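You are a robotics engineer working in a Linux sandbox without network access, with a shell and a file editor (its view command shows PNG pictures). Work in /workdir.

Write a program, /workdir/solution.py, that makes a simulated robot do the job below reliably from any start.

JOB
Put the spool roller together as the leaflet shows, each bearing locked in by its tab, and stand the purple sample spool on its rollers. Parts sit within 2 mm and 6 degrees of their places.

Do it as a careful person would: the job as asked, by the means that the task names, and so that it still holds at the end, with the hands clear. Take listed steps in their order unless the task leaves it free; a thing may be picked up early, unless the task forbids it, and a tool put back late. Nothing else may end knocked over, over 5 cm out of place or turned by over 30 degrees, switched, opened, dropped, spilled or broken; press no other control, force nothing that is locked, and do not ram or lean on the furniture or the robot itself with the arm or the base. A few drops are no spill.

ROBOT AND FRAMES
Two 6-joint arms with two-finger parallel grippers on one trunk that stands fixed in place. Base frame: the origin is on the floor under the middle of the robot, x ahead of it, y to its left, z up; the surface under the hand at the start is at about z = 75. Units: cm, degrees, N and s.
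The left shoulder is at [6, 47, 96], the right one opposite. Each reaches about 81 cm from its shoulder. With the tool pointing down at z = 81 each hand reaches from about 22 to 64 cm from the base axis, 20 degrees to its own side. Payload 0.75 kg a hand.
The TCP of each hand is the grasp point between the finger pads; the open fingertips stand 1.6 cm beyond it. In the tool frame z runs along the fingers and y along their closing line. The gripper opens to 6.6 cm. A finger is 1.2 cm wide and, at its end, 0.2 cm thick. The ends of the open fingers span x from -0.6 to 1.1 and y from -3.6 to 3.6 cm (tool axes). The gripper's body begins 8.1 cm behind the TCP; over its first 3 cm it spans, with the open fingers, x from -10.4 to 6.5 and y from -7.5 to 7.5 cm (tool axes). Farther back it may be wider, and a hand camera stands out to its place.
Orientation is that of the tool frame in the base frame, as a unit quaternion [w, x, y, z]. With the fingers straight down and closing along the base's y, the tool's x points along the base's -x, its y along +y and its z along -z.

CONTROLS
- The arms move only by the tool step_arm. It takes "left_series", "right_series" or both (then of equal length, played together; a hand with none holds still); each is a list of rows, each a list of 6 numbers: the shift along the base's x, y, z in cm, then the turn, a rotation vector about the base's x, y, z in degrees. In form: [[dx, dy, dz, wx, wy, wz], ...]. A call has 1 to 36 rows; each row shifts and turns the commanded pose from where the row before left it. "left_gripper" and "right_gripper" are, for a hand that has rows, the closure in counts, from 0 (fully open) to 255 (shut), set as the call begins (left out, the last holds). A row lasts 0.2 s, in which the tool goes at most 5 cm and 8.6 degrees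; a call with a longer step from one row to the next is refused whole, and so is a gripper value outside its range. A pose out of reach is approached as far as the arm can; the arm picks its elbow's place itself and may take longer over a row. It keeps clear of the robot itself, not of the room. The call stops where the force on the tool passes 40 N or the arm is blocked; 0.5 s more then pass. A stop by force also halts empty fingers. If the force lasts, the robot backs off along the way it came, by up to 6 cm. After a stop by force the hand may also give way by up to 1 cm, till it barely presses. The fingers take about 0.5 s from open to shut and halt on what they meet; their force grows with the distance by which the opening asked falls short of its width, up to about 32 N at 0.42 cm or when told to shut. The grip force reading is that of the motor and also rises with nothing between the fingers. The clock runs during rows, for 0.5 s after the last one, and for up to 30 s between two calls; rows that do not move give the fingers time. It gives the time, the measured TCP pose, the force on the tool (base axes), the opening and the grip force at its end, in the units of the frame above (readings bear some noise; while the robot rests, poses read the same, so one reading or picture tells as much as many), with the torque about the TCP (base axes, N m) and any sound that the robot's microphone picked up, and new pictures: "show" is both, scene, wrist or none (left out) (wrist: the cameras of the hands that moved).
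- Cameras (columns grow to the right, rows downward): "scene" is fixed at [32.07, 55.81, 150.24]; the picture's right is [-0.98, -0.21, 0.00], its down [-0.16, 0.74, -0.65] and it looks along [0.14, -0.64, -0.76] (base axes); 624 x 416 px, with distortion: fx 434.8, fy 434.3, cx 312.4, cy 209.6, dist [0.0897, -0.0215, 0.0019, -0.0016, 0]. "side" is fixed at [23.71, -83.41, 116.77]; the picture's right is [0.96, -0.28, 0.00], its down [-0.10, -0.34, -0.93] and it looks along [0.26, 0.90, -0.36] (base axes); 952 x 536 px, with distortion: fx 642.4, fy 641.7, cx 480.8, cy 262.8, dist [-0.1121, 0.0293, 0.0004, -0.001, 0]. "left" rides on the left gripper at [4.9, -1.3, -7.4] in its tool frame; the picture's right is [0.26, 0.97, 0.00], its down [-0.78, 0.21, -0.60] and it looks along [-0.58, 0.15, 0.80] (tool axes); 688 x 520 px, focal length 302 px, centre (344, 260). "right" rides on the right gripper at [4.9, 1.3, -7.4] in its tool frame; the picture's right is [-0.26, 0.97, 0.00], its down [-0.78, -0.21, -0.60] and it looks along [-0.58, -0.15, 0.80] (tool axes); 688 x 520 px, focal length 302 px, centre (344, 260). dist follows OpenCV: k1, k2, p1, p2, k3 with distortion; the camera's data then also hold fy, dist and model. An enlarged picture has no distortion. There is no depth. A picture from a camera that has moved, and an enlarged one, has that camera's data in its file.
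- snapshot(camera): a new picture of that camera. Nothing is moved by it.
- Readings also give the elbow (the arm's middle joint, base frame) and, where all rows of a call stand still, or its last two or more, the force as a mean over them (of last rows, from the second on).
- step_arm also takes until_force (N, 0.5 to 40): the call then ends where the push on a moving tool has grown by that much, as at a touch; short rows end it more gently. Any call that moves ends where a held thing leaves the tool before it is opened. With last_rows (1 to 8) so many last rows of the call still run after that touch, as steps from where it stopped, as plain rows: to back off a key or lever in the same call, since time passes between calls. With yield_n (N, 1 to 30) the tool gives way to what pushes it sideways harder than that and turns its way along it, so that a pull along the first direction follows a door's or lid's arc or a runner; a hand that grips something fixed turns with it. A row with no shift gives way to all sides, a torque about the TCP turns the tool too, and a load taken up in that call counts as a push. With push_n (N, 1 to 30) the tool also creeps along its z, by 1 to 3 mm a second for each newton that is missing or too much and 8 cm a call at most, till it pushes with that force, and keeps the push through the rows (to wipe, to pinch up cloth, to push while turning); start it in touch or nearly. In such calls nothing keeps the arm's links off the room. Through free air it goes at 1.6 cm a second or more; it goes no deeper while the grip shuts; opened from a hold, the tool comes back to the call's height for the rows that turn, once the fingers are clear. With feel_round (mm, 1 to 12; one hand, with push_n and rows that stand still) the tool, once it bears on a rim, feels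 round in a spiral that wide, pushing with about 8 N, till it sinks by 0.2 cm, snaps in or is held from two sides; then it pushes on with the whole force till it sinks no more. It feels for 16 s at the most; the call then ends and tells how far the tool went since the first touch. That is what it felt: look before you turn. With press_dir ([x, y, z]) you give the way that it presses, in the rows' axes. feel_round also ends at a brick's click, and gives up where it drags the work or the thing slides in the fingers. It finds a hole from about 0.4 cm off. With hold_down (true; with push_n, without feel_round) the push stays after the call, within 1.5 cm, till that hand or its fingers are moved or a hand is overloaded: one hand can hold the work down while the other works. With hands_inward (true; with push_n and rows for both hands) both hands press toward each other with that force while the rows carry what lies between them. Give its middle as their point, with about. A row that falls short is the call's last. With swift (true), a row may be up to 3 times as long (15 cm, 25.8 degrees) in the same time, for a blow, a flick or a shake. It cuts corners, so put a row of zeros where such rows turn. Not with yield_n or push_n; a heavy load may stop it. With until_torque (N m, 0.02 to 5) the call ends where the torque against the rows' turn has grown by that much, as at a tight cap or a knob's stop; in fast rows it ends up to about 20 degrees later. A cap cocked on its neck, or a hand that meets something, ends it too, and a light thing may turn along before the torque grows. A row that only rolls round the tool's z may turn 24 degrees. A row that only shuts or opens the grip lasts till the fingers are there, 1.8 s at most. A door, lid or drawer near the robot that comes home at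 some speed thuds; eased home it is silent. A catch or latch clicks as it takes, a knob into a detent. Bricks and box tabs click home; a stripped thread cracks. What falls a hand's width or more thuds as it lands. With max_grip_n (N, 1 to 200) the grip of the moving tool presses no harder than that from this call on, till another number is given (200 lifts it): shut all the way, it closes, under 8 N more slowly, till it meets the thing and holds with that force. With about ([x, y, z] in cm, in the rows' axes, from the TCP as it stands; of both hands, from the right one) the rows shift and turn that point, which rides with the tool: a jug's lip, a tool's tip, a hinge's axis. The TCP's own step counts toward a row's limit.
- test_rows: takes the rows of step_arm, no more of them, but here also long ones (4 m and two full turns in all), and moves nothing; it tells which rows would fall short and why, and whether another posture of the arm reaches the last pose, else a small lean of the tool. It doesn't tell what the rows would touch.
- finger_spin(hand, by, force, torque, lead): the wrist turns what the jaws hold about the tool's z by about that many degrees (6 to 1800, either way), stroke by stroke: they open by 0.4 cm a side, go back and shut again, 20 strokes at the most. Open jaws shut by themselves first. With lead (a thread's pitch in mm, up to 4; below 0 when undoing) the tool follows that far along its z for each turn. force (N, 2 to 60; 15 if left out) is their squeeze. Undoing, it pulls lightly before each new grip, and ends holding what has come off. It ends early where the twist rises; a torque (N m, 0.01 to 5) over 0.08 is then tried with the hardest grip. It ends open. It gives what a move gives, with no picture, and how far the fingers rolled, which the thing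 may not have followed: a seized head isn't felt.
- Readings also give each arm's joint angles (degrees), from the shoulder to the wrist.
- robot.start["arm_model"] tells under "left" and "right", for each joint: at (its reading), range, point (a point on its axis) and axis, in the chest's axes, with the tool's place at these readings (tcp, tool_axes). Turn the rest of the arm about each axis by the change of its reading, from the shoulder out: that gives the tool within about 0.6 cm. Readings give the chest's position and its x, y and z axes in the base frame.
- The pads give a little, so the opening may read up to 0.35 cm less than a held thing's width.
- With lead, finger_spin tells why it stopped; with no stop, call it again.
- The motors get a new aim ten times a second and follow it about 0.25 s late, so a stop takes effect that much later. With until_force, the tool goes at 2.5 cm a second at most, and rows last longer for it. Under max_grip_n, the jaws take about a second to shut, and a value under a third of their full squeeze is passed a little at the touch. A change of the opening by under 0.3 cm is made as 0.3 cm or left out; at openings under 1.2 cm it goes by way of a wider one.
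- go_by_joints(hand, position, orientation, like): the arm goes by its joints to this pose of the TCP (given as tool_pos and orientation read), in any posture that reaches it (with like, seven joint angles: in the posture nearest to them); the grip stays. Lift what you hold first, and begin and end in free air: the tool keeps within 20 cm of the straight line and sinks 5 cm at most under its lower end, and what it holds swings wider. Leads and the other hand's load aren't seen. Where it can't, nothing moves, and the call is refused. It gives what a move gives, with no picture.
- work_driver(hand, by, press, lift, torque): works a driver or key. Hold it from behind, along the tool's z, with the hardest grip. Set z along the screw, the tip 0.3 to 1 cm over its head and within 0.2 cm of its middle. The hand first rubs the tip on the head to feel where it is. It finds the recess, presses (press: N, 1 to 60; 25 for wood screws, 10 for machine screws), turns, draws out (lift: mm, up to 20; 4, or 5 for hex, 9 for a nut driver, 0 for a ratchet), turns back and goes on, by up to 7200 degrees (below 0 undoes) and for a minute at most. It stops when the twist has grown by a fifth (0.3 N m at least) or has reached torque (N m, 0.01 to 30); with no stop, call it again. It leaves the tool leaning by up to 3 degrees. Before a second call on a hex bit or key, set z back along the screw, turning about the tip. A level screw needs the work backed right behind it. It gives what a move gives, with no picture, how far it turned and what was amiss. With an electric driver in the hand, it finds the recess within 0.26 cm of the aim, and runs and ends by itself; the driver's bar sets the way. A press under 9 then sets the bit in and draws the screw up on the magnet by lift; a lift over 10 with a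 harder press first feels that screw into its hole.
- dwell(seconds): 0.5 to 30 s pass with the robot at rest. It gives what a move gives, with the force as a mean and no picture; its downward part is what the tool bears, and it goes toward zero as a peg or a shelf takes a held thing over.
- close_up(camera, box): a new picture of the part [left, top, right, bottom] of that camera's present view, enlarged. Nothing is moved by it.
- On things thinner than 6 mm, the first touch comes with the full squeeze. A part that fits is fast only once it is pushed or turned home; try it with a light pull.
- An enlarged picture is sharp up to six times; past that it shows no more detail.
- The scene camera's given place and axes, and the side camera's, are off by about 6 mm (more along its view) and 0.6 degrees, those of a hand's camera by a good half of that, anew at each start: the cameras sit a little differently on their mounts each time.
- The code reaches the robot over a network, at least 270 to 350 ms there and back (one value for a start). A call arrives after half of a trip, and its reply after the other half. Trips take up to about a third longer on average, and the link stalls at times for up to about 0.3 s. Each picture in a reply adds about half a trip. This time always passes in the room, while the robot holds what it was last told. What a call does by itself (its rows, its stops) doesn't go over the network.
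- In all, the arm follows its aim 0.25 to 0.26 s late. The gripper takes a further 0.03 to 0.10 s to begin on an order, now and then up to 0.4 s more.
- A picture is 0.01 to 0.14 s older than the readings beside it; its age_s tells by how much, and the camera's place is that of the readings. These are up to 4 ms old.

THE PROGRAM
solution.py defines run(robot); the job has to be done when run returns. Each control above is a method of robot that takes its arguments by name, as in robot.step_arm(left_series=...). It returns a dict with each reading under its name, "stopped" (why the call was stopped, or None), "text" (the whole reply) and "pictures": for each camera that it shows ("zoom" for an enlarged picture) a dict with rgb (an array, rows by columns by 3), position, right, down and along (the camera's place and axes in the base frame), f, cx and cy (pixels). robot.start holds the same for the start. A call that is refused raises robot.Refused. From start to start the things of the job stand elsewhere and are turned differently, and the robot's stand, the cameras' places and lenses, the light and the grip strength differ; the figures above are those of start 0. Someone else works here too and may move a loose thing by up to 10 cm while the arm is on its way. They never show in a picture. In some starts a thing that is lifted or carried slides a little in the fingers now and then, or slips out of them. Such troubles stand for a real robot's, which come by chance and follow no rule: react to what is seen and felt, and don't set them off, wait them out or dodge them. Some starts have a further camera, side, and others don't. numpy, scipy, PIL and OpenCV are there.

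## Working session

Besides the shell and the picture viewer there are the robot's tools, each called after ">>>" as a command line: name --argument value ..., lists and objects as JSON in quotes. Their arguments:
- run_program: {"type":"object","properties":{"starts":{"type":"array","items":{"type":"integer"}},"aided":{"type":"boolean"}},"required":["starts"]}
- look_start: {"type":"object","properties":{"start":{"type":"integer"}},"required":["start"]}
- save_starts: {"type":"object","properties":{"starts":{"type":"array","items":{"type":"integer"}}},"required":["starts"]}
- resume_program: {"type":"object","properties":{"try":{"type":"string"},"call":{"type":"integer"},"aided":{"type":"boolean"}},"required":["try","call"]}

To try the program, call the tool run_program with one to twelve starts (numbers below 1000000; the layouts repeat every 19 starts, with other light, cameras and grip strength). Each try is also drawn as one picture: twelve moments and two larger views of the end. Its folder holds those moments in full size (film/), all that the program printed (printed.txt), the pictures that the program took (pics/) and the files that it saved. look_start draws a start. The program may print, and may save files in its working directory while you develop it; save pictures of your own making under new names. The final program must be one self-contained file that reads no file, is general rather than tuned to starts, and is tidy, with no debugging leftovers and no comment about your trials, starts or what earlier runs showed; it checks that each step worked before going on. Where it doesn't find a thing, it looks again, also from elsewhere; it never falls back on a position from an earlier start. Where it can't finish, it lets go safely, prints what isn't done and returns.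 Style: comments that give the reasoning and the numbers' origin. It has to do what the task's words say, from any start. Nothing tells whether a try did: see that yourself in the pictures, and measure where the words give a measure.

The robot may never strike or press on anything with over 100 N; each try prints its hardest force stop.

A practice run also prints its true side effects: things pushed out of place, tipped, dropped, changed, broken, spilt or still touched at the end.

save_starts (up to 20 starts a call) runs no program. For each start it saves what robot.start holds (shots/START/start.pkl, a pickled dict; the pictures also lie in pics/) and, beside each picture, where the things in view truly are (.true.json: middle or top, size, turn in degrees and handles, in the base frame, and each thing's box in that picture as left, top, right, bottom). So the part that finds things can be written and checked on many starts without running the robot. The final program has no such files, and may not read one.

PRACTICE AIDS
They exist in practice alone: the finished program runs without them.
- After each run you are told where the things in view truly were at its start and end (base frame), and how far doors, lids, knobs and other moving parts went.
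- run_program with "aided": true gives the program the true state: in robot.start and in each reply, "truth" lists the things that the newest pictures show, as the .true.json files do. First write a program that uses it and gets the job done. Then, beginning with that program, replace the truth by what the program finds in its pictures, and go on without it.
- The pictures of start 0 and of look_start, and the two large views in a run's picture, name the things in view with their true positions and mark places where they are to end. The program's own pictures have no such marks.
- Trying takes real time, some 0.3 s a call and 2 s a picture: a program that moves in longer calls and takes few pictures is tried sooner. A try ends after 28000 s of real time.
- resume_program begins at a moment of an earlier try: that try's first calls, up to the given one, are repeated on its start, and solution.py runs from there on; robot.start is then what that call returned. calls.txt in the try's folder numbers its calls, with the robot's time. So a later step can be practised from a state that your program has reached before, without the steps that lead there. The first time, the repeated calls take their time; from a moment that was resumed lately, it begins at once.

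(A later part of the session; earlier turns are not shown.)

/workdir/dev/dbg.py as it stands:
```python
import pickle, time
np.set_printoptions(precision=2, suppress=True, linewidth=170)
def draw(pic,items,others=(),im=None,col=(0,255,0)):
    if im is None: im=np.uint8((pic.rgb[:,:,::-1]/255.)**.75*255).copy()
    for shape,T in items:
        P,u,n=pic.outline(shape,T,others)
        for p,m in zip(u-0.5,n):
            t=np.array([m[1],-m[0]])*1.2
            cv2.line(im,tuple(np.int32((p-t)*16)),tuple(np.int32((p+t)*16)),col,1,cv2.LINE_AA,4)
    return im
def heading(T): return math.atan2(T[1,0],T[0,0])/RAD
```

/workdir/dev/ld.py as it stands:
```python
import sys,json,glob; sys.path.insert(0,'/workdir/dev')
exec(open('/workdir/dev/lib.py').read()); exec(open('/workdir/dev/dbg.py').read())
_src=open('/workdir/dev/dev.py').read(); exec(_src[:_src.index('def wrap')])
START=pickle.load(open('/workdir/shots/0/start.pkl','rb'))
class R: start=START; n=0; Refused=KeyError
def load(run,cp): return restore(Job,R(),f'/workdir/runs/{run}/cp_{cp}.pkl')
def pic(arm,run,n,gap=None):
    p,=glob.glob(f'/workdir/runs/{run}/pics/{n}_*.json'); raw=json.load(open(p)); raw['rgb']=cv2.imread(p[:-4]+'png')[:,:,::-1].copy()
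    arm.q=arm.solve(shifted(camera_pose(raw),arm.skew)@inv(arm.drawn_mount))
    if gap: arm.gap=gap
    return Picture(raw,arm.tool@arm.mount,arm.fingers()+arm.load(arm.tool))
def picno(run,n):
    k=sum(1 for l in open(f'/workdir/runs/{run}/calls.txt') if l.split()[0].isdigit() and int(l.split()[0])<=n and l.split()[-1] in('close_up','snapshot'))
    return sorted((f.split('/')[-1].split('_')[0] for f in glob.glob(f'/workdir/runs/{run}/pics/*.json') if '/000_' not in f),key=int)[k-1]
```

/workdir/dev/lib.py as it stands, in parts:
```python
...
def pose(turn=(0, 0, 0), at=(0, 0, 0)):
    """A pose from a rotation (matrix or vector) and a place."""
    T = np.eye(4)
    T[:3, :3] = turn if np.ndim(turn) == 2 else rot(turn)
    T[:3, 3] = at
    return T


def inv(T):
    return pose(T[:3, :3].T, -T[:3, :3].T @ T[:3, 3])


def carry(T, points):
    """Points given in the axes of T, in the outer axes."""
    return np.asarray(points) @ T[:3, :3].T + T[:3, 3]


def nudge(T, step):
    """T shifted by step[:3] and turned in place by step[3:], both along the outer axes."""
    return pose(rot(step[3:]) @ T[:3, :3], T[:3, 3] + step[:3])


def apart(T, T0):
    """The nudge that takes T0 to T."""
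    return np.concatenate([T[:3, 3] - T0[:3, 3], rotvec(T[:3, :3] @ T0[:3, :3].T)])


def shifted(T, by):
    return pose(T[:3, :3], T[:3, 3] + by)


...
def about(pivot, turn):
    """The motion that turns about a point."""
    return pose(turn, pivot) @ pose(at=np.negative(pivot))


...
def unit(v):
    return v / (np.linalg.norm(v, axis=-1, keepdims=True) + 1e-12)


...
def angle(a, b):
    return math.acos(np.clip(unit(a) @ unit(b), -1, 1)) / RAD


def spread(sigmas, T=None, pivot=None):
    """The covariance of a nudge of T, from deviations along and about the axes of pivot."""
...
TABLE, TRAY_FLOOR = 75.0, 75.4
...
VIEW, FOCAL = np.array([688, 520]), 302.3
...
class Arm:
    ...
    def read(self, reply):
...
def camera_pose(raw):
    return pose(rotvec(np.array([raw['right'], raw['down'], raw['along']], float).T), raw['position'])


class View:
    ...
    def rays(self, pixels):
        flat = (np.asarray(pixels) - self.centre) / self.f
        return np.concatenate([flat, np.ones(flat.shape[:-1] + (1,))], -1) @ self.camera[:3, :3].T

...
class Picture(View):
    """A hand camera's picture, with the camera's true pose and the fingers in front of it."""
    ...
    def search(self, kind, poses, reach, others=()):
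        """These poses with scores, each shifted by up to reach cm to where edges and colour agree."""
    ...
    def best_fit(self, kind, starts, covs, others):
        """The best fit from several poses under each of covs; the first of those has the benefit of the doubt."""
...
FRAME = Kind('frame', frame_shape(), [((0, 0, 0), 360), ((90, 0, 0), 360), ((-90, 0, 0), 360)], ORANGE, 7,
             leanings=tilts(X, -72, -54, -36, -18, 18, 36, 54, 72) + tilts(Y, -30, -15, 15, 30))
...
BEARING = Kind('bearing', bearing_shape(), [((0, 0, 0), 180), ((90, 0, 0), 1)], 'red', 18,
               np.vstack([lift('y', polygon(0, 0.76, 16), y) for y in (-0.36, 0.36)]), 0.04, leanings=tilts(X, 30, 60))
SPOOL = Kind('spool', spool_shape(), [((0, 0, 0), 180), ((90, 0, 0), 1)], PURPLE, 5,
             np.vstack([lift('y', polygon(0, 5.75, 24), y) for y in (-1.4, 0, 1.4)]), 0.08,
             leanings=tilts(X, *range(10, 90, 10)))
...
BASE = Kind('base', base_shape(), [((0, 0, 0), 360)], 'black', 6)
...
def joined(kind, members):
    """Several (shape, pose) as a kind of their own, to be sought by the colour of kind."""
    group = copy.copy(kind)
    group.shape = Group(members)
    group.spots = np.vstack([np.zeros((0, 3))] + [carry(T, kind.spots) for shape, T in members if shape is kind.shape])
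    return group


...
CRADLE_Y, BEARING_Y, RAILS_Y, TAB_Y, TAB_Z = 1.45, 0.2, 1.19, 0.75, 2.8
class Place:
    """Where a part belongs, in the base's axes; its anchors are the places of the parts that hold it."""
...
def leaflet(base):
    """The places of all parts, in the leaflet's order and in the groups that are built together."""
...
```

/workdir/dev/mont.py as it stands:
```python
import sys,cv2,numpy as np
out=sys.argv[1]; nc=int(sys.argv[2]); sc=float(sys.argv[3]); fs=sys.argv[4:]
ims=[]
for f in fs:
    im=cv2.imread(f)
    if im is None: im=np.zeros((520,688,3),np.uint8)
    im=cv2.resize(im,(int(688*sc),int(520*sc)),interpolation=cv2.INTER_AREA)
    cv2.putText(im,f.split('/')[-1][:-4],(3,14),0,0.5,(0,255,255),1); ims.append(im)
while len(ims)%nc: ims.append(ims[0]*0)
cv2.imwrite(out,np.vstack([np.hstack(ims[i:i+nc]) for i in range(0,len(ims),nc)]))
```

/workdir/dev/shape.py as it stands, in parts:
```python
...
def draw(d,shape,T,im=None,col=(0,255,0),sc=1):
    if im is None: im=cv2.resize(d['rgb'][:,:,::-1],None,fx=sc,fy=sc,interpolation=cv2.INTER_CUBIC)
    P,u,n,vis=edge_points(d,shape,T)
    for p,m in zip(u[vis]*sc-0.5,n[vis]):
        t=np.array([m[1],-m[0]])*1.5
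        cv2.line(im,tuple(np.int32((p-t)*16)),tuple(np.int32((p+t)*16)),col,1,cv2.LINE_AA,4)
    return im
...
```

```bash
cd /workdir/dev; sed -n '/^class View/,$p' src/40_vision.py | head -260
```

```text
class View:
    """What a hand camera sees from a pose; f and centre are those of the picture, in pixels."""

    def __init__(self, camera, f=FOCAL, centre=VIEW / 2):
        self.camera, self.f, self.centre = camera, f, centre

    def project(self, points):
        p = carry(inv(self.camera), points)
        return p[..., :2] / np.maximum(p[..., 2:], 0.1) * self.f + self.centre

    def rays(self, pixels):
        flat = (np.asarray(pixels) - self.centre) / self.f
        return np.concatenate([flat, np.ones(flat.shape[:-1] + (1,))], -1) @ self.camera[:3, :3].T

    def on_level(self, pixels, z):
        """Where the rays of these pixels meet that height."""
        rays = self.rays(pixels)
        return self.camera[:3, 3] + rays * (z - self.camera[2, 3]) / np.minimum(rays[..., 2:], -1e-3)

    def sighted(self, kind, point, floor, rests):
        """A part's poses on a floor, at every 12 degrees of heading, with its middle on the sight line to point."""
        poses = stood_at((0, 0, floor), rests, 12)
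        middles = [carry(T, kind.shape.centre) for T in poses]
        return [shifted(T, self.on_level(self.project(point), at[2]) - at) for T, at in zip(poses, middles)]

    def scale(self, point):
        """Pixels a centimetre at that place."""
        return self.f / max(1.0, (point - self.camera[:3, 3]) @ self.camera[:3, 2])

    def hidden(self, points, others):
        """Which points lie behind one of the others, a list of (shape, pose)."""
        hidden = np.zeros(len(points), bool)
        for shape, T in others:
            back = inv(T)
            hidden |= shape.hides(carry(back, self.camera[:3, 3]), carry(back, points))
        return hidden

    def outline(self, shape, T, others=(), most=2000):
        """The edge points in view, their pixels and the edges' normals in the picture."""
        points, tangents, outward = (a[::1 + len(a) // most] for a in shape.edges(carry(inv(T), self.camera[:3, 3])))
        # An edge is tested for hiding 0.3 mm outside the body, so that it does not hide itself.
        outside, ahead, points = (carry(T, p) for p in (points + 0.03 * outward, points + 1e-3 * tangents, points))
        pixels = self.project(points)
        along = self.project(ahead) - pixels
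        # An edge that points at the camera has no direction to speak of.
        seen = np.linalg.norm(along, axis=1) > 0.25e-3 * self.scale(carry(T, shape.centre))
        seen &= (pixels > 3).all(1) & (pixels < VIEW - 4).all(1)
        seen[seen] = ~self.hidden(outside[seen], [(shape, T), *others])
        return points[seen], pixels[seen], unit(along[seen])[:, ::-1] * [-1, 1]

    def in_view(self, shape, T, others):
        """The share of the shape's outline that is in the picture and not hidden by others."""
        points, _, outward = shape.edges(carry(inv(T), self.camera[:3, 3]))
        points = carry(T, (points + 0.03 * outward)[::3])
        points = points[~self.hidden(points, [(shape, T)])]
        pixels = self.project(points)
        share = np.mean((pixels > 3).all(1) & (pixels < VIEW - 4).all(1) & ~self.hidden(points, others))
        # Seen edge on, a bearing is a mirror between two lines, and the guide a green band whether it
        # stands or lies; their faces show well from 25 degrees on.
        return share * min(1.0, self.facing(shape, T) / 0.42)

    def facing(self, shape, T):
        """The sine of the angle under which the shape's face is seen; 1 if it shows well from all sides."""
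        return 1.0 if shape.face is None else abs(T[:3, :3] @ shape.face @ unit(T[:3, 3] - self.camera[:3, 3]))


class Picture(View):
    """A hand camera's picture, with the camera's true pose and the fingers in front of it."""

    def __init__(self, raw, camera, fingers):
        super().__init__(camera, raw['f'], np.array([raw['cx'], raw['cy']]))
        self.rgb, self.fingers = raw['rgb'], fingers
        # The root evens out the contrast of edges on dark and on bright things.
        self.image = np.sqrt(self.rgb.astype(np.float32) + 4)

    def steps(self, pixels, normals, reach, kind):
        """Places and strengths of the colour steps along each normal, within reach pixels."""
        offsets = np.arange(-reach, reach + 1.0)
        lines = pixels[:, None] + offsets[:, None] * normals[:, None] - 0.5
        # Three lines side by side average out the grain, which is left with slopes under 0.07.
        along = (normals[:, ::-1] * [1, -1])[:, None]
        profile = sum(cv2.remap(self.image, (lines + k * along).astype(np.float32), None, cv2.INTER_LINEAR,
                                borderMode=cv2.BORDER_REPLICATE) for k in (-1.7, 0, 1.7)) / 3
        slope = np.linalg.norm(gaussian_filter1d(profile, 1.0, axis=1, order=1, mode='nearest'), axis=2)
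        left, middle, right = slope[:, :-2], slope[:, 1:-1], slope[:, 2:]
        # A parabola through three slopes gives a step's place to a fraction of a pixel.
        exact = 0.5 * (left - right) / np.minimum(left - 2 * middle + right, -1e-6)
        peak = (middle > left) & (middle >= right) & (middle > 0.07)
        strengths = np.minimum(middle, 0.8) * peak
        if kind and kind.colour in (GREEN, BLUE):
            # Where a small part's colour ends, it is the part's edge and not one behind it.
            inside = cv2.remap(self.colour(kind), lines.astype(np.float32), None, cv2.INTER_LINEAR)
            inside = np.pad(inside, ((0, 0), (2, 2)), 'edge')
            strengths *= 1 + 1.5 * np.abs(inside[:, 6:] - inside[:, :-6])
        return offsets[1:-1] + np.clip(exact, -0.5, 0.5), strengths

    def fit(self, shape, T, cov, others=(), reach=10.0, kind=None):
        """Lay the shape's edges on the picture's, with T and cov as what is known beforehand.

        Gives the pose, what the picture tells of it (an information matrix) and the share of
        the edge points that lie on an edge.
        """
        known, prior = T, np.linalg.inv(cov)
        info, share = np.zeros((6, 6)), 0.0
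        # Each point takes the strongest step within a width that shrinks to the blur of an edge.
        for width in np.geomspace(reach, 1.2, 2 + round(2.5 * math.log(reach))):
            points, pixels, normals = self.outline(shape, T, others)
            if len(points) < 12:
                return T, np.zeros((6, 6)), 0.0
            # J: how far a nudge of the shape moves each point along its normal, in pixels.
            p = carry(inv(self.camera), points)
            pull = np.c_[normals, -(normals * p[:, :2]).sum(1) / p[:, 2]] * self.f / p[:, 2:]
            pull = pull @ self.camera[:3, :3].T
            J = np.c_[pull, np.cross(points - T[:3, 3], pull) * RAD]
            places, strengths = self.steps(pixels, normals, int(2.5 * width) + 3, kind)
            off, step, rows = apart(T, known), np.zeros(6), np.arange(len(J))
            for _ in range(5):
                weights = strengths * np.exp(-0.5 * ((places - (J @ step)[:, None]) / width) ** 2)
                best = weights.argmax(1)
                weight, place = weights[rows, best] / width ** 2, places[rows, best]
                info = J.T @ (J * weight[:, None])
                step = np.linalg.solve(info + prior, J.T @ (weight * place) - prior @ off)
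            T = nudge(T, step)
            share = np.mean((np.abs(place - J @ step) < 1.5) & (strengths[rows, best] > 0.1))
        return T, info, share

    @functools.lru_cache(8)
    def maps(self, kind, shrink):
        """How well the picture shows an edge in each of eight directions, and the kind's colour."""
        small = cv2.resize(self.image, None, fx=shrink, fy=shrink, interpolation=cv2.INTER_AREA)
        dx, dy = (cv2.Sobel(small, cv2.CV_32F, a, 1 - a) / 8 for a in (1, 0))
        maps = []
        for turn in np.arange(8) * np.pi / 8:
            across = np.linalg.norm(dx * math.cos(turn) + dy * math.sin(turn), axis=2)
            along = np.linalg.norm(dx * math.sin(turn) - dy * math.cos(turn), axis=2)
            edge = np.clip((across - 1.2 * along) / 0.35, 0, 1)
            # Widened, as the poses searched are coarse; less the local mean, so that clutter scores nothing.
            maps.append(cv2.blur(cv2.dilate(edge, np.ones((3, 3))), (3, 3)) - 0.5 * cv2.blur(edge, (15, 15)))
        maps.append(cv2.resize(self.colour(kind), small.shape[1::-1], interpolation=cv2.INTER_AREA))
        return np.array(maps, np.float32)

    @functools.lru_cache(8)
    def colour(self, kind):
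        """Where the picture has the colour of this kind of part, from 0 to 1."""
        smooth = cv2.blur(self.rgb, (3, 3))
        hue, saturation, value = cv2.split(cv2.cvtColor(smooth, cv2.COLOR_RGB2HSV_FULL).astype(np.float32))
        # Most of a picture is bench or tray, so its 85th percentile of brightness stands for the light.
        if kind.colour == 'black':
            return np.float32(value < 0.55 * np.percentile(value, 85))
        if kind.colour == 'white':
            # The bench and the trays are yellowish, whatever the camera's colour cast.
            blue, bright = (smooth[..., 2] + 12.0) / (smooth[..., 1] + 12.0), value > 0.5 * np.percentile(value, 85)
            return np.float32(np.clip((blue - np.median(blue[bright])) / 0.05, 0, 1) * bright * (saturation < 90))
        if kind.colour == 'red':
            # A seal is so dark in the shade that only a lead of red over equal green and blue is left.
            red, green, blue = cv2.split(smooth.astype(np.float32))
            return np.clip((red - green - 1.5 * np.abs(green - blue) - 1) / (0.35 * red + 4), 0, 1)
        low, high = kind.colour
        hued = ((hue * 360 / 256 - low) % 360 < high - low) & (value > 20)
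        if kind.colour == ORANGE:
            # The floor of the room is orange too, but paler; a frame is that pale only in bright glare.
            return np.float32(hued * np.clip((saturation - 150 + 0.7 * np.maximum(value - 175, 0)) / 40, 0, 1))
        # Glare pales a face, so a bright one needs less saturation.
        return np.float32(hued & (saturation > 110 - 0.25 * value))

    def spots(self, kind, T, others=()):
        """The pixels at which a part at T must show its colour; a seal seen under 12 degrees shows none."""
        points = carry(T, kind.spots[:0] if kind is BEARING and self.facing(kind.shape, T) < 0.2 else kind.spots)
        pixels = self.project(points[~self.hidden(points, [*others] + [(kind.shape, T)] * kind.painted)])
        return pixels[((pixels > 0) & (pixels < VIEW - 1)).all(1)]

    def coloured(self, kind, T, others=(), unseen=0.0):
        """The share of those spots that have the colour, or unseen if they are hidden."""
        x, y = self.spots(kind, T, others).astype(int).T
        return self.colour(kind)[y, x].mean() if len(x) > 2 else unseen

    def spill(self, kind, T, others):
        """How much of a band 1.5 mm outside the part's silhouette has its colour too."""
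        _, pixels, normals = self.outline(kind.shape, T, others, 300)
        width = max(3.0, 0.15 * self.scale(carry(T, kind.shape.centre)))
        band = np.vstack([pixels + width * normals, pixels - width * normals])
        band = band[((band > 0) & (band < VIEW - 1)).all(1)]
        alike = [(kind.shape, T), *self.fingers] + [body for body in others if body[0] is kind.shape]
        x, y = band[~self.hidden(self.camera[:3, 3] + 99 * self.rays(band), alike)].astype(int).T
        return self.colour(kind)[y, x].sum() / (len(x) + 1)

    def steely(self, T, others):
        """Whether a bearing at T shows both steel rings: in green they are five times as bright as the seal."""
        face = 0.37 * np.sign(T[:3, 1] @ (self.camera[:3, 3] - T[:3, 3]))
        points = np.vstack([carry(T, lift('y', polygon(0, radius, 32), face)) for radius in (0.5, 0.76, 1.01)])
        x, y = np.clip(self.project(points), 0, VIEW - 1).astype(int).T
        inner, seal, outer = cv2.blur(self.rgb, (3, 3))[y, x, 1].reshape(3, -1) + 8.0
        seen = ~self.hidden(points, others).reshape(3, -1).any(0)
        return seen.any() and np.median((np.minimum(inner, outer) / seal)[seen]) > 2

    def right_way_round(self, T, others):
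        """Above 0 if a base at T has its ends right, below 0 if swapped, and 0 if the picture shows neither.

        Only the square hole tells them apart: it is at most a quarter as bright as the top beside it.
        """
        points = np.array([(HOLE_X + x, y, BASE_TOP) for y in (-0.25, 0.25, -1.1, 1.1) for x in (-0.25, 0, 0.25)])
        votes = 0
        for side, flip in zip((1, -1), FLIPS):
            spots = carry(T @ flip, points)
            pixels = self.project(spots)
            if ((pixels > 0) & (pixels < VIEW - 1)).all() and not self.hidden(spots, others).any():
                x, y = pixels.astype(int).T
                hole, top = np.median(self.rgb[y, x].mean(1).reshape(2, -1), axis=1) + 4
                votes += side * (int(hole < 0.5 * top) - int(hole > 0.75 * top))
        return votes

    def merit(self, kind, fit, others):
        """How good a fit is: edges alone can't tell a face of a part from the whole of it."""
        T, _, share = fit
        return share + 0.3 * self.coloured(kind, T, others) - 0.5 * self.spill(kind, T, others)

    def search(self, kind, poses, reach, others=()):
        """These poses with scores, each shifted by up to reach cm to where edges and colour agree."""
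        shape = kind.shape
        scale = self.scale(carry(poses[0], shape.centre))
        # Scales come in steps of a quarter, so that the maps of one serve several searches.
        shrink = min(1.0, 1.25 ** round(math.log(kind.detail / scale, 1.25)))
        maps = self.maps(kind, shrink)
        r = math.ceil(reach * scale * shrink)
        limit = np.array(maps.shape[:0:-1]) - 1
        windows = np.lib.stride_tricks.sliding_window_view(np.pad(maps, ((0, 0), (r, r), (r, r))),
                                                           (2 * r + 1, 2 * r + 1), axis=(1, 2))
        found = []
        for T in poses:
            _, pixels, normals = self.outline(shape, T, others, 250)
            spots = self.spots(kind, T, others)
            if len(pixels) < 25:
                continue
            ways = np.round(np.arctan2(normals[:, 1], normals[:, 0]) / (np.pi / 8)).astype(int) % 8
            (x, y), (u, v) = (np.clip(p * shrink, 0, limit).astype(int).T for p in (pixels, spots))
            score = windows[ways, y, x].sum(0) / (len(x) + 8) + 0.5 * windows[8, v, u].sum(0) / (len(u) + 1)
            shift = (np.array(np.unravel_index(score.argmax(), score.shape)[::-1]) - r) / shrink
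            middle = carry(T, shape.centre)
            found.append((score.max(), shifted(T, self.on_level(self.project(middle) + shift, middle[2]) - middle)))
        return sorted(found, key=lambda f: -f[0])

    def candidates(self, kind):
        """The pixels at which such a part is likely: where its colour gathers."""
        height = TRAY_FLOOR + kind.height / 2
        scale = self.scale(self.on_level(self.centre, height))
        amount = cv2.GaussianBlur(self.colour(kind), (0, 0), min(25.0, 0.25 * kind.shape.radius * scale))
        pixels = []
        # The strongest first, and each blanks out a part's size round it; seals compete with many reddish specks.
        for _ in range(120):
            y, x = np.unravel_index(amount.argmax(), amount.shape)
            if amount[y, x] < kind.least_colour:
                break
            pixels.append(np.array([x, y]))
            size = kind.shape.radius * self.scale(self.on_level(pixels[-1], height))
            cv2.circle(amount, (int(x), int(y)), max(3, int(0.9 * size)), 0, -1)
        return pixels

    def best_fit(self, kind, starts, covs, others):
        """The best fit from several poses under each of covs; the first of those has the benefit of the doubt."""
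        shape, fits = kind.shape, []
```

```bash
cd /workdir/dev; sed -n '/def best_fit/,$p' src/40_vision.py; sed -n '/^def leaflet/,/^$/p;/^class Place/,/^def /p' src/*.py | head -80; grep -n "def joined" -A14 src/*.py; for n in 768 770 785 786; do cat ../runs/063_start296/pics/${n}_zoom.json; echo; done
```

```text
    def best_fit(self, kind, starts, covs, others):
        """The best fit from several poses under each of covs; the first of those has the benefit of the doubt."""
        shape, fits = kind.shape, []
        for T, (rank, cov) in itertools.product(starts, enumerate(covs)):
            fit = self.fit(shape, T, cov, others, np.clip(0.3 * self.scale(carry(T, shape.centre)), 4, 14), kind)
            fits.append((self.merit(kind, fit, others) - 0.05 * rank, fit))
        T, info, share = max(fits, key=lambda f: f[0])[1]
        # The model is good to 0.1 mm at best, and the size of a thing tells its distance only to 1 %.
        sight = np.r_[carry(T, shape.centre) - self.camera[:3, 3], 0, 0, 0]
        return T, blurred(info, spread([0.01] * 3 + [0.1] * 3) + np.outer(sight, sight) * 0.01 ** 2), share

    def match(self, kind, poses, reach, others, tries=4):
        """Search round these poses and fit the best few."""
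        found = [T for _, T in self.search(kind, poses, reach, self.fingers)[:tries]]
        fit = self.best_fit(kind, found + poses[:1], (RESTING, LOOSE), others)
        if kind is not BEARING:
            return fit
        # A bearing may lean on something, and its seal looks the same if it tilts as far the other way.
        T, sight = fit[0], unit(fit[0][:3, 3] - self.camera[:3, 3])
        face = carry(T, -0.35 * np.sign(T[:3, 1] @ sight) * Y)
        other = self.best_fit(kind, [about(face, 180 * sight) @ T], [LOOSE], others)
        return other if self.merit(kind, other, others) > self.merit(kind, fit, others) + 0.05 else fit

    def shows(self, kind, T, share, others, view):
        """Whether a fit is to be believed: by its edges, its colour and how much of the part is in view."""
        # Seen along its axis the spool shows no purple, but no chance fit of so large a thing is that good.
        coloured, spill = self.coloured(kind, T, others, kind is SPOOL and share > 0.85), self.spill(kind, T, others)
        # Steel and the guide's glossy ring mirror what is round them and so lack some edges;
        # a colour that ends just at the outline makes up for that.
        clean = (kind in (BEARING, GUIDE) and coloured > 0.9
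                 and (spill < 0.05 or (kind is BEARING and self.steely(T, others))))
        # Tabs and guide are so plain that a wrong pose can fit inside them; their colour then spills over.
        return (share >= SURE - 0.08 * clean and self.in_view(kind.shape, T, others) >= view
                and coloured >= (0.25 if kind.painted else 0.45) and (kind.colour not in (GREEN, BLUE) or spill < 0.2))


class Place:
    """Where a part belongs, in the base's axes; its anchors are the places of the parts that hold it."""

    def __init__(self, kind, T, anchors):
        self.kind, self.T, self.anchors = kind, T, anchors
        # The part that has been put here, and whether a picture has still to show that it sits right.
        self.thing, self.unchecked = None, False
        # A bearing's lock is the place of its tab; that is barred if the tab has stood on the bearing.
        self.lock, self.barred = None, False

    @property
    def locked(self):
        """Whether this is a bearing with its tab in, which hides it from camera and fingers."""
        return bool(self.lock and self.lock.thing)

    @property
    def out(self):
        """How far out from the middle of its frame a bearing sits."""
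        return CRADLE_Y + (inv(self.T) @ self.thing.seat)[1, 3]

    @property
    def home(self):
        """Whether the part is all the way in; a bearing that is 0.6 mm short just lets the tab pass."""
        return self.kind is not BEARING or (self.out < BEARING_Y + 0.06 and not self.lock.barred)


def leaflet(base):
def leaflet(base):
    """The places of all parts, in the leaflet's order and in the groups that are built together."""
    frames = [Place(FRAME, flip @ pose(at=(0, SLOT_Y, SLOT_FLOOR)), [base]) for flip in FLIPS]
    rollers = [Place(ROLLER, pose(at=(x, 0, SLOT_FLOOR + SEAT_Z)), frames) for x in (-SEAT_X, SEAT_X)]
    # The two bearings of a roller are set on their cradles, and then pushed in together.
    bearings = [[Place(BEARING, frame.T @ pose(at=(m * x, CRADLE_Y, SEAT_Z)), [frame])
                 for frame, m in zip(frames, (1, -1))] for x in (-SEAT_X, SEAT_X)]
    tabs = [Place(TAB, frame.T @ pose(at=(x, TAB_Y, TAB_Z)), [frame]) for frame in frames for x in (-SEAT_X, SEAT_X)]
    for bearing in itertools.chain(*bearings):
        bearing.lock = min(tabs, key=lambda tab: norm(apart(tab.T, bearing.T)[:3]))
    guide = Place(GUIDE, pose(at=(HOLE_X, 0, SLOT_FLOOR)), [base])
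    # The spool's rims touch both rollers' bodies; its axis is then 7.37 cm from theirs, as measured.
    spool = Place(SPOOL, pose(at=(0, 0, SLOT_FLOOR + SEAT_Z + math.sqrt(7.37 ** 2 - SEAT_X ** 2))), frames + rollers)
    return [frames, rollers, *bearings, tabs, [guide], [spool]]

src/50_kinds.py:165:def joined(kind, members):
src/50_kinds.py-166-    """Several (shape, pose) as a kind of their own, to be sought by the colour of kind."""
src/50_kinds.py-167-    group = copy.copy(kind)
src/50_kinds.py-168-    group.shape = Group(members)
src/50_kinds.py-169-    group.spots = np.vstack([np.zeros((0, 3))] + [carry(T, kind.spots) for shape, T in members if shape is kind.shape])
src/50_kinds.py-170-    return group
src/50_kinds.py-171-
src/50_kinds.py-172-
{"position": [41.26, 2.23, 102.91], "right": [-0.218, -0.9729, -0.078], "down": [-0.9735, 0.2111, 0.088], "along": [-0.0691, 0.0951, -0.993], "f": 452.9, "cx": 319.3, "cy": 322.2, "age_s": 0.129}
{"position": [32.86, 5.75, 105.92], "right": [-0.2162, -0.9734, -0.0756], "down": [-0.9741, 0.2098, 0.085], "along": [-0.0669, 0.092, -0.9935], "f": 761.7, "cx": 226.8, "cy": 640.5, "age_s": 0.123}
{"position": [29.67, -0.98, 109.82], "right": [-0.2171, -0.9725, -0.0839], "down": [-0.9741, 0.2103, 0.083], "along": [-0.0631, 0.0997, -0.993], "f": 898.1, "cx": 425.7, "cy": 704.2, "age_s": 0.117}
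{"position": [29.66, -1.0, 109.84], "right": [-0.2171, -0.9725, -0.0839], "down": [-0.9741, 0.2102, 0.0828], "along": [-0.063, 0.0997, -0.993], "f": 717.1, "cx": 465.0, "cy": 616.8, "age_s": 0.108}
```

```bash
cd /workdir/dev; cat > spoolm.py <<'E'
from ld import *
from multiprocessing import Pool
# base truth (x, y, turned) at the end of each run
B={273:(48.9,-2.7,-90),274:(34.8,.2,-89),275:(35.6,-.5,-85),276:(43.1,-7.1,-89),277:(42.3,3.4,-90),278:(33.3,-8.7,-92),279:(43.6,.1,-94),280:(42.3,-6.6,-88),281:(33.4,-8.6,-90),282:(43.5,-3.2,-90),283:(33.5,-8.2,-91),284:(34.3,.2,-90),
285:(42.9,-2.5,-88),286:(41.8,5.2,90),287:(45.9,-6.1,-88),288:(35.7,-3.7,-88),289:(42.1,-6.7,-90),290:(37.4,-12.6,-92),291:(42.8,-2.8,-90),292:(47.9,-3,-91),293:(34.2,.1,-90),294:(35.5,-.7,-85),295:(42.5,-6.4,-88),296:(41.4,3.3,-91)}
foot=Place(BASE,np.eye(4),[]); G=leaflet(foot); PL=[foot,*itertools.chain(*G)]
def seat(p): return p.T@pose(at=(BEARING_Y-CRADLE_Y)*Y) if p.kind is BEARING else p.T
def one(s):
    d,=glob.glob(f'/workdir/runs/06[23]_start{s}')
    fs=sorted(glob.glob(d+'/pics/*_zoom.json'),key=lambda f:int(f.split('/')[-1].split('_')[0]))
    p=fs[-1]; raw=json.load(open(p)); raw['rgb']=cv2.imread(p[:-4]+'png')[:,:,::-1].copy()
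    cam=camera_pose(raw); pic=Picture(raw,cam,[])
    x,y,t=B[s]; T0=pose((0,0,t+90),(x,y,TABLE))
    # turn the camera so that the picture's middle looks at the spool, as it was aimed
    c=carry(T0,PL[-1].T[:3,3]); ray=unit(pic.rays(VIEW/2)); w=unit(c-cam[:3,3]); ax=np.cross(ray,w)
    pic.camera=nudge(cam,np.r_[0,0,0,unit(ax)*angle(ray,w)])
    whole=joined(FRAME,[(q.kind.shape,seat(q)) for q in PL]); best=None
    for k in (0,-3,3,-6,6):
        T=about(T0[:3,3],(0,0,k))@T0
        f=[U for _,U in pic.search(whole,[T],2.5)[:1]]
        r=pic.best_fit(whole,f+[T],[spread([1,1,1,4,4,4])],[])
        if best is None or r[2]>best[2]: best=r
    T=best[0]; S=T@PL[-1].T
    rest=[(q.kind.shape,seat(q)) for q in PL[:-1]]
    for _ in range(2):
        S,_,ss=pic.best_fit(SPOOL,[S@pose(at=k*Y) for k in(-.2,0,.2)],[spread([.1,.2,.1,1,1,1],S)],[(a,T@b) for a,b in rest])
        T,_,sa=pic.best_fit(joined(FRAME,rest),[T],[spread([.2,.2,.2,1,1,1])],[(SPOOL.shape,S)])
    cv2.imwrite(f'/tmp/sp{s}.jpg',draw(pic,[(SPOOL.shape,S)]+[(a,T@b) for a,b in rest[:3]],[]))
    return '%d off %s spool %.2f asm %.2f'%(s,np.round(apart(inv(T@PL[-1].T)@S,np.eye(4)),2),ss,sa)
with Pool(4) as p: sys.stdout.write('\n'.join(p.map(one,sorted(B)))+'\n')
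E
time python3 spoolm.py
```

```text
273 off [-0.02  0.04  0.    0.16 -0.06 -0.05] spool 0.99 asm 0.93
274 off [-0.08 -0.11 -0.02  0.36 -0.39  0.38] spool 0.96 asm 0.92
275 off [-0.03  0.01 -0.02  0.33 -0.15 -0.06] spool 0.91 asm 0.86
276 off [-0.04  0.14 -0.06 -0.52 -0.12 -0.03] spool 0.94 asm 0.87
277 off [-0.03  0.06  0.    0.17 -0.21 -0.2 ] spool 1.00 asm 0.94
278 off [-0.02 -0.02 -0.01 -0.27 -0.17  0.19] spool 0.97 asm 0.94
279 off [ 0.06  0.04 -0.01  0.07  0.23 -0.1 ] spool 1.00 asm 0.95
280 off [-0.03  0.03 -0.04 -0.23 -0.14  0.14] spool 0.83 asm 0.82
281 off [-0.05 -0.03  0.01  0.03 -0.31  0.03] spool 0.98 asm 0.91
282 off [-0.05  0.16 -0.15 -0.35 -0.24 -0.23] spool 0.84 asm 0.82
283 off [-0.02  0.02  0.14 -0.02  0.4   0.04] spool 0.88 asm 0.85
284 off [-0.05 -0.06  0.01  0.48 -0.27  0.2 ] spool 0.88 asm 0.82
285 off [-0.02  0.07 -0.14 -0.19 -0.27 -0.19] spool 1.00 asm 0.97
286 off [-0.06  0.12  0.08 -2.3  -0.74  0.06] spool 0.50 asm 0.25
287 off [ 0.03 -0.01  0.02 -0.08  0.28  0.15] spool 0.90 asm 0.85
288 off [-0.06  0.09 -0.02 -0.39 -0.35  0.16] spool 0.99 asm 0.87
289 off [-0.03  0.05 -0.07  0.79  0.01  0.42] spool 0.96 asm 0.80
290 off [ 0.02  0.07  0.01 -0.2   0.19 -0.14] spool 0.95 asm 0.96
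291 off [-0.02 -0.02  0.08  0.38  0.06  0.24] spool 0.92 asm 0.84
292 off [-0.03 -0.05 -0.    0.21 -0.23 -0.12] spool 0.98 asm 0.92
293 off [-0.02  0.01 -0.05  0.16 -0.22  0.16] spool 0.94 asm 0.80
294 off [-0.03  0.13 -0.1  -0.6  -0.14 -0.04] spool 0.83 asm 0.88
295 off [-0.01 -0.1   0.05  0.21 -0.18  0.09] spool 0.85 asm 0.79
296 off [-0.09 -0.   -0.02  0.08 -0.5   3.21] spool 0.82 asm 0.55
real	0m28.941s
user	0m54.527s
sys	0m0.670s
```

```bash
cd /workdir/dev; sed -e 's/for k in (0,-3,3,-6,6):/for k in range(-16,17,2):/' -e 's/sorted(B))/[286,296])/' -e 's/\[T\],2.5)\[:1\]/[T],4)[:1]/' spoolm.py > /tmp/spoolm2.py; PYTHONPATH=. python3 /tmp/spoolm2.py; python3 mont.py /tmp/m.png 2 1 /tmp/sp296.jpg /tmp/sp286.jpg
```

```text
Traceback (most recent call last):
  File "/tmp/spoolm2.py", line 1, in <module>
    from ld import *
  File "/workdir/dev/ld.py", line 2, in <module>
    exec(open('/workdir/dev/lib.py').read()); exec(open('/workdir/dev/dbg.py').read())
    ~~~~^^^^^^^^^^^^^^^^^^^^^^^^^^^^^^^^^^^^
  File "<string>", line 21, in <module>
ModuleNotFoundError: No module named 'cv2'
```

View /tmp/m.png

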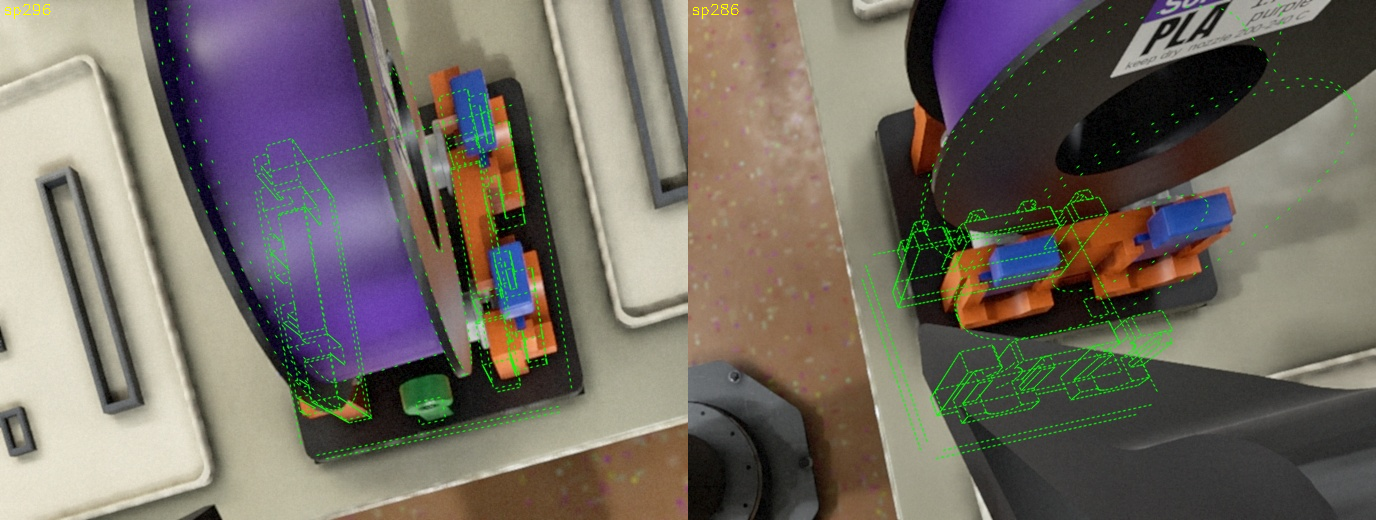

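```bash
cd /workdir/dev; python3 - <<'E'
s=open('spoolm.py').read()
s=s.replace("""    for k in (0,-3,3,-6,6):
        T=about(T0[:3,3],(0,0,k))@T0
""","""    if s==286: pic.camera=cam
    for k,dz in itertools.product(range(-12,13,3),(-2,-1,0,1,2)):
        T=shifted(about(T0[:3,3],(0,0,k))@T0,dz*w)
""").replace("sorted(B))","[286,296])").replace("[T],2.5)[:1]","[T],4)[:1]")
open('spoolm2.py','w').write(s)
E
time python3 spoolm2.py; python3 mont.py /tmp/m.png 2 1 /tmp/sp296.jpg /tmp/sp286.jpg
```

```text
286 off [-0.   -0.04 -0.02 -0.29 -0.01  0.16] spool 0.96 asm 0.82
296 off [-0.03  0.09  0.04  0.35 -0.17 -0.14] spool 0.97 asm 0.94
real	0m15.864s
user	0m29.901s
sys	0m0.219s
```

```bash
cd /workdir; md5sum solution.py runs/062_start273/solution.py runs/063_start296/solution.py; grep -n -i -E "#.*\b(trial|trials|practice|earlier|runs?|starts?|debug|todo|batch)\b" solution.py | cut -c1-160; grep -n -E "^(import|from) " solution.py | wc -l; grep -c -E "open\(|imread|np\.load|pickle" solution.py; cat runs/06[23]_start*/printed.txt | sed 's/in row [0-9]*//' | sort | uniq -c | sort -rn | cut -c1-150; grep -l "Trying" runs/06[23]_start*/printed.txt | wc -l
```

```text
0911bd1df8f167e38d4fab2c2b8cc5b4  solution.py
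0911bd1df8f167e38d4fab2c2b8cc5b4  runs/062_start273/solution.py
0911bd1df8f167e38d4fab2c2b8cc5b4  runs/063_start296/solution.py
1388:            # A way may lack clearance, or be so high that the wrist's pitch, which ends at 126 degrees, runs out.
1745:    # On a tray, two strips run between the rows of holders.
10
0
     24 The spool roller is put together, and the spool stands on its rollers.
      3 Trying again: stopped  (right hand): the held thing left the tool; the commanded pose is now the measured one
      2 Trying again: the spool does not sit right
      2 Trying again: the roller does not go in
      2 Trying again: a bearing does not go home
      1 Trying again: the frame does not go down
      1 Trying again: the fingers shut to the wrong width for the tab
      1 Trying again: the fingers do not get round the base
7
```

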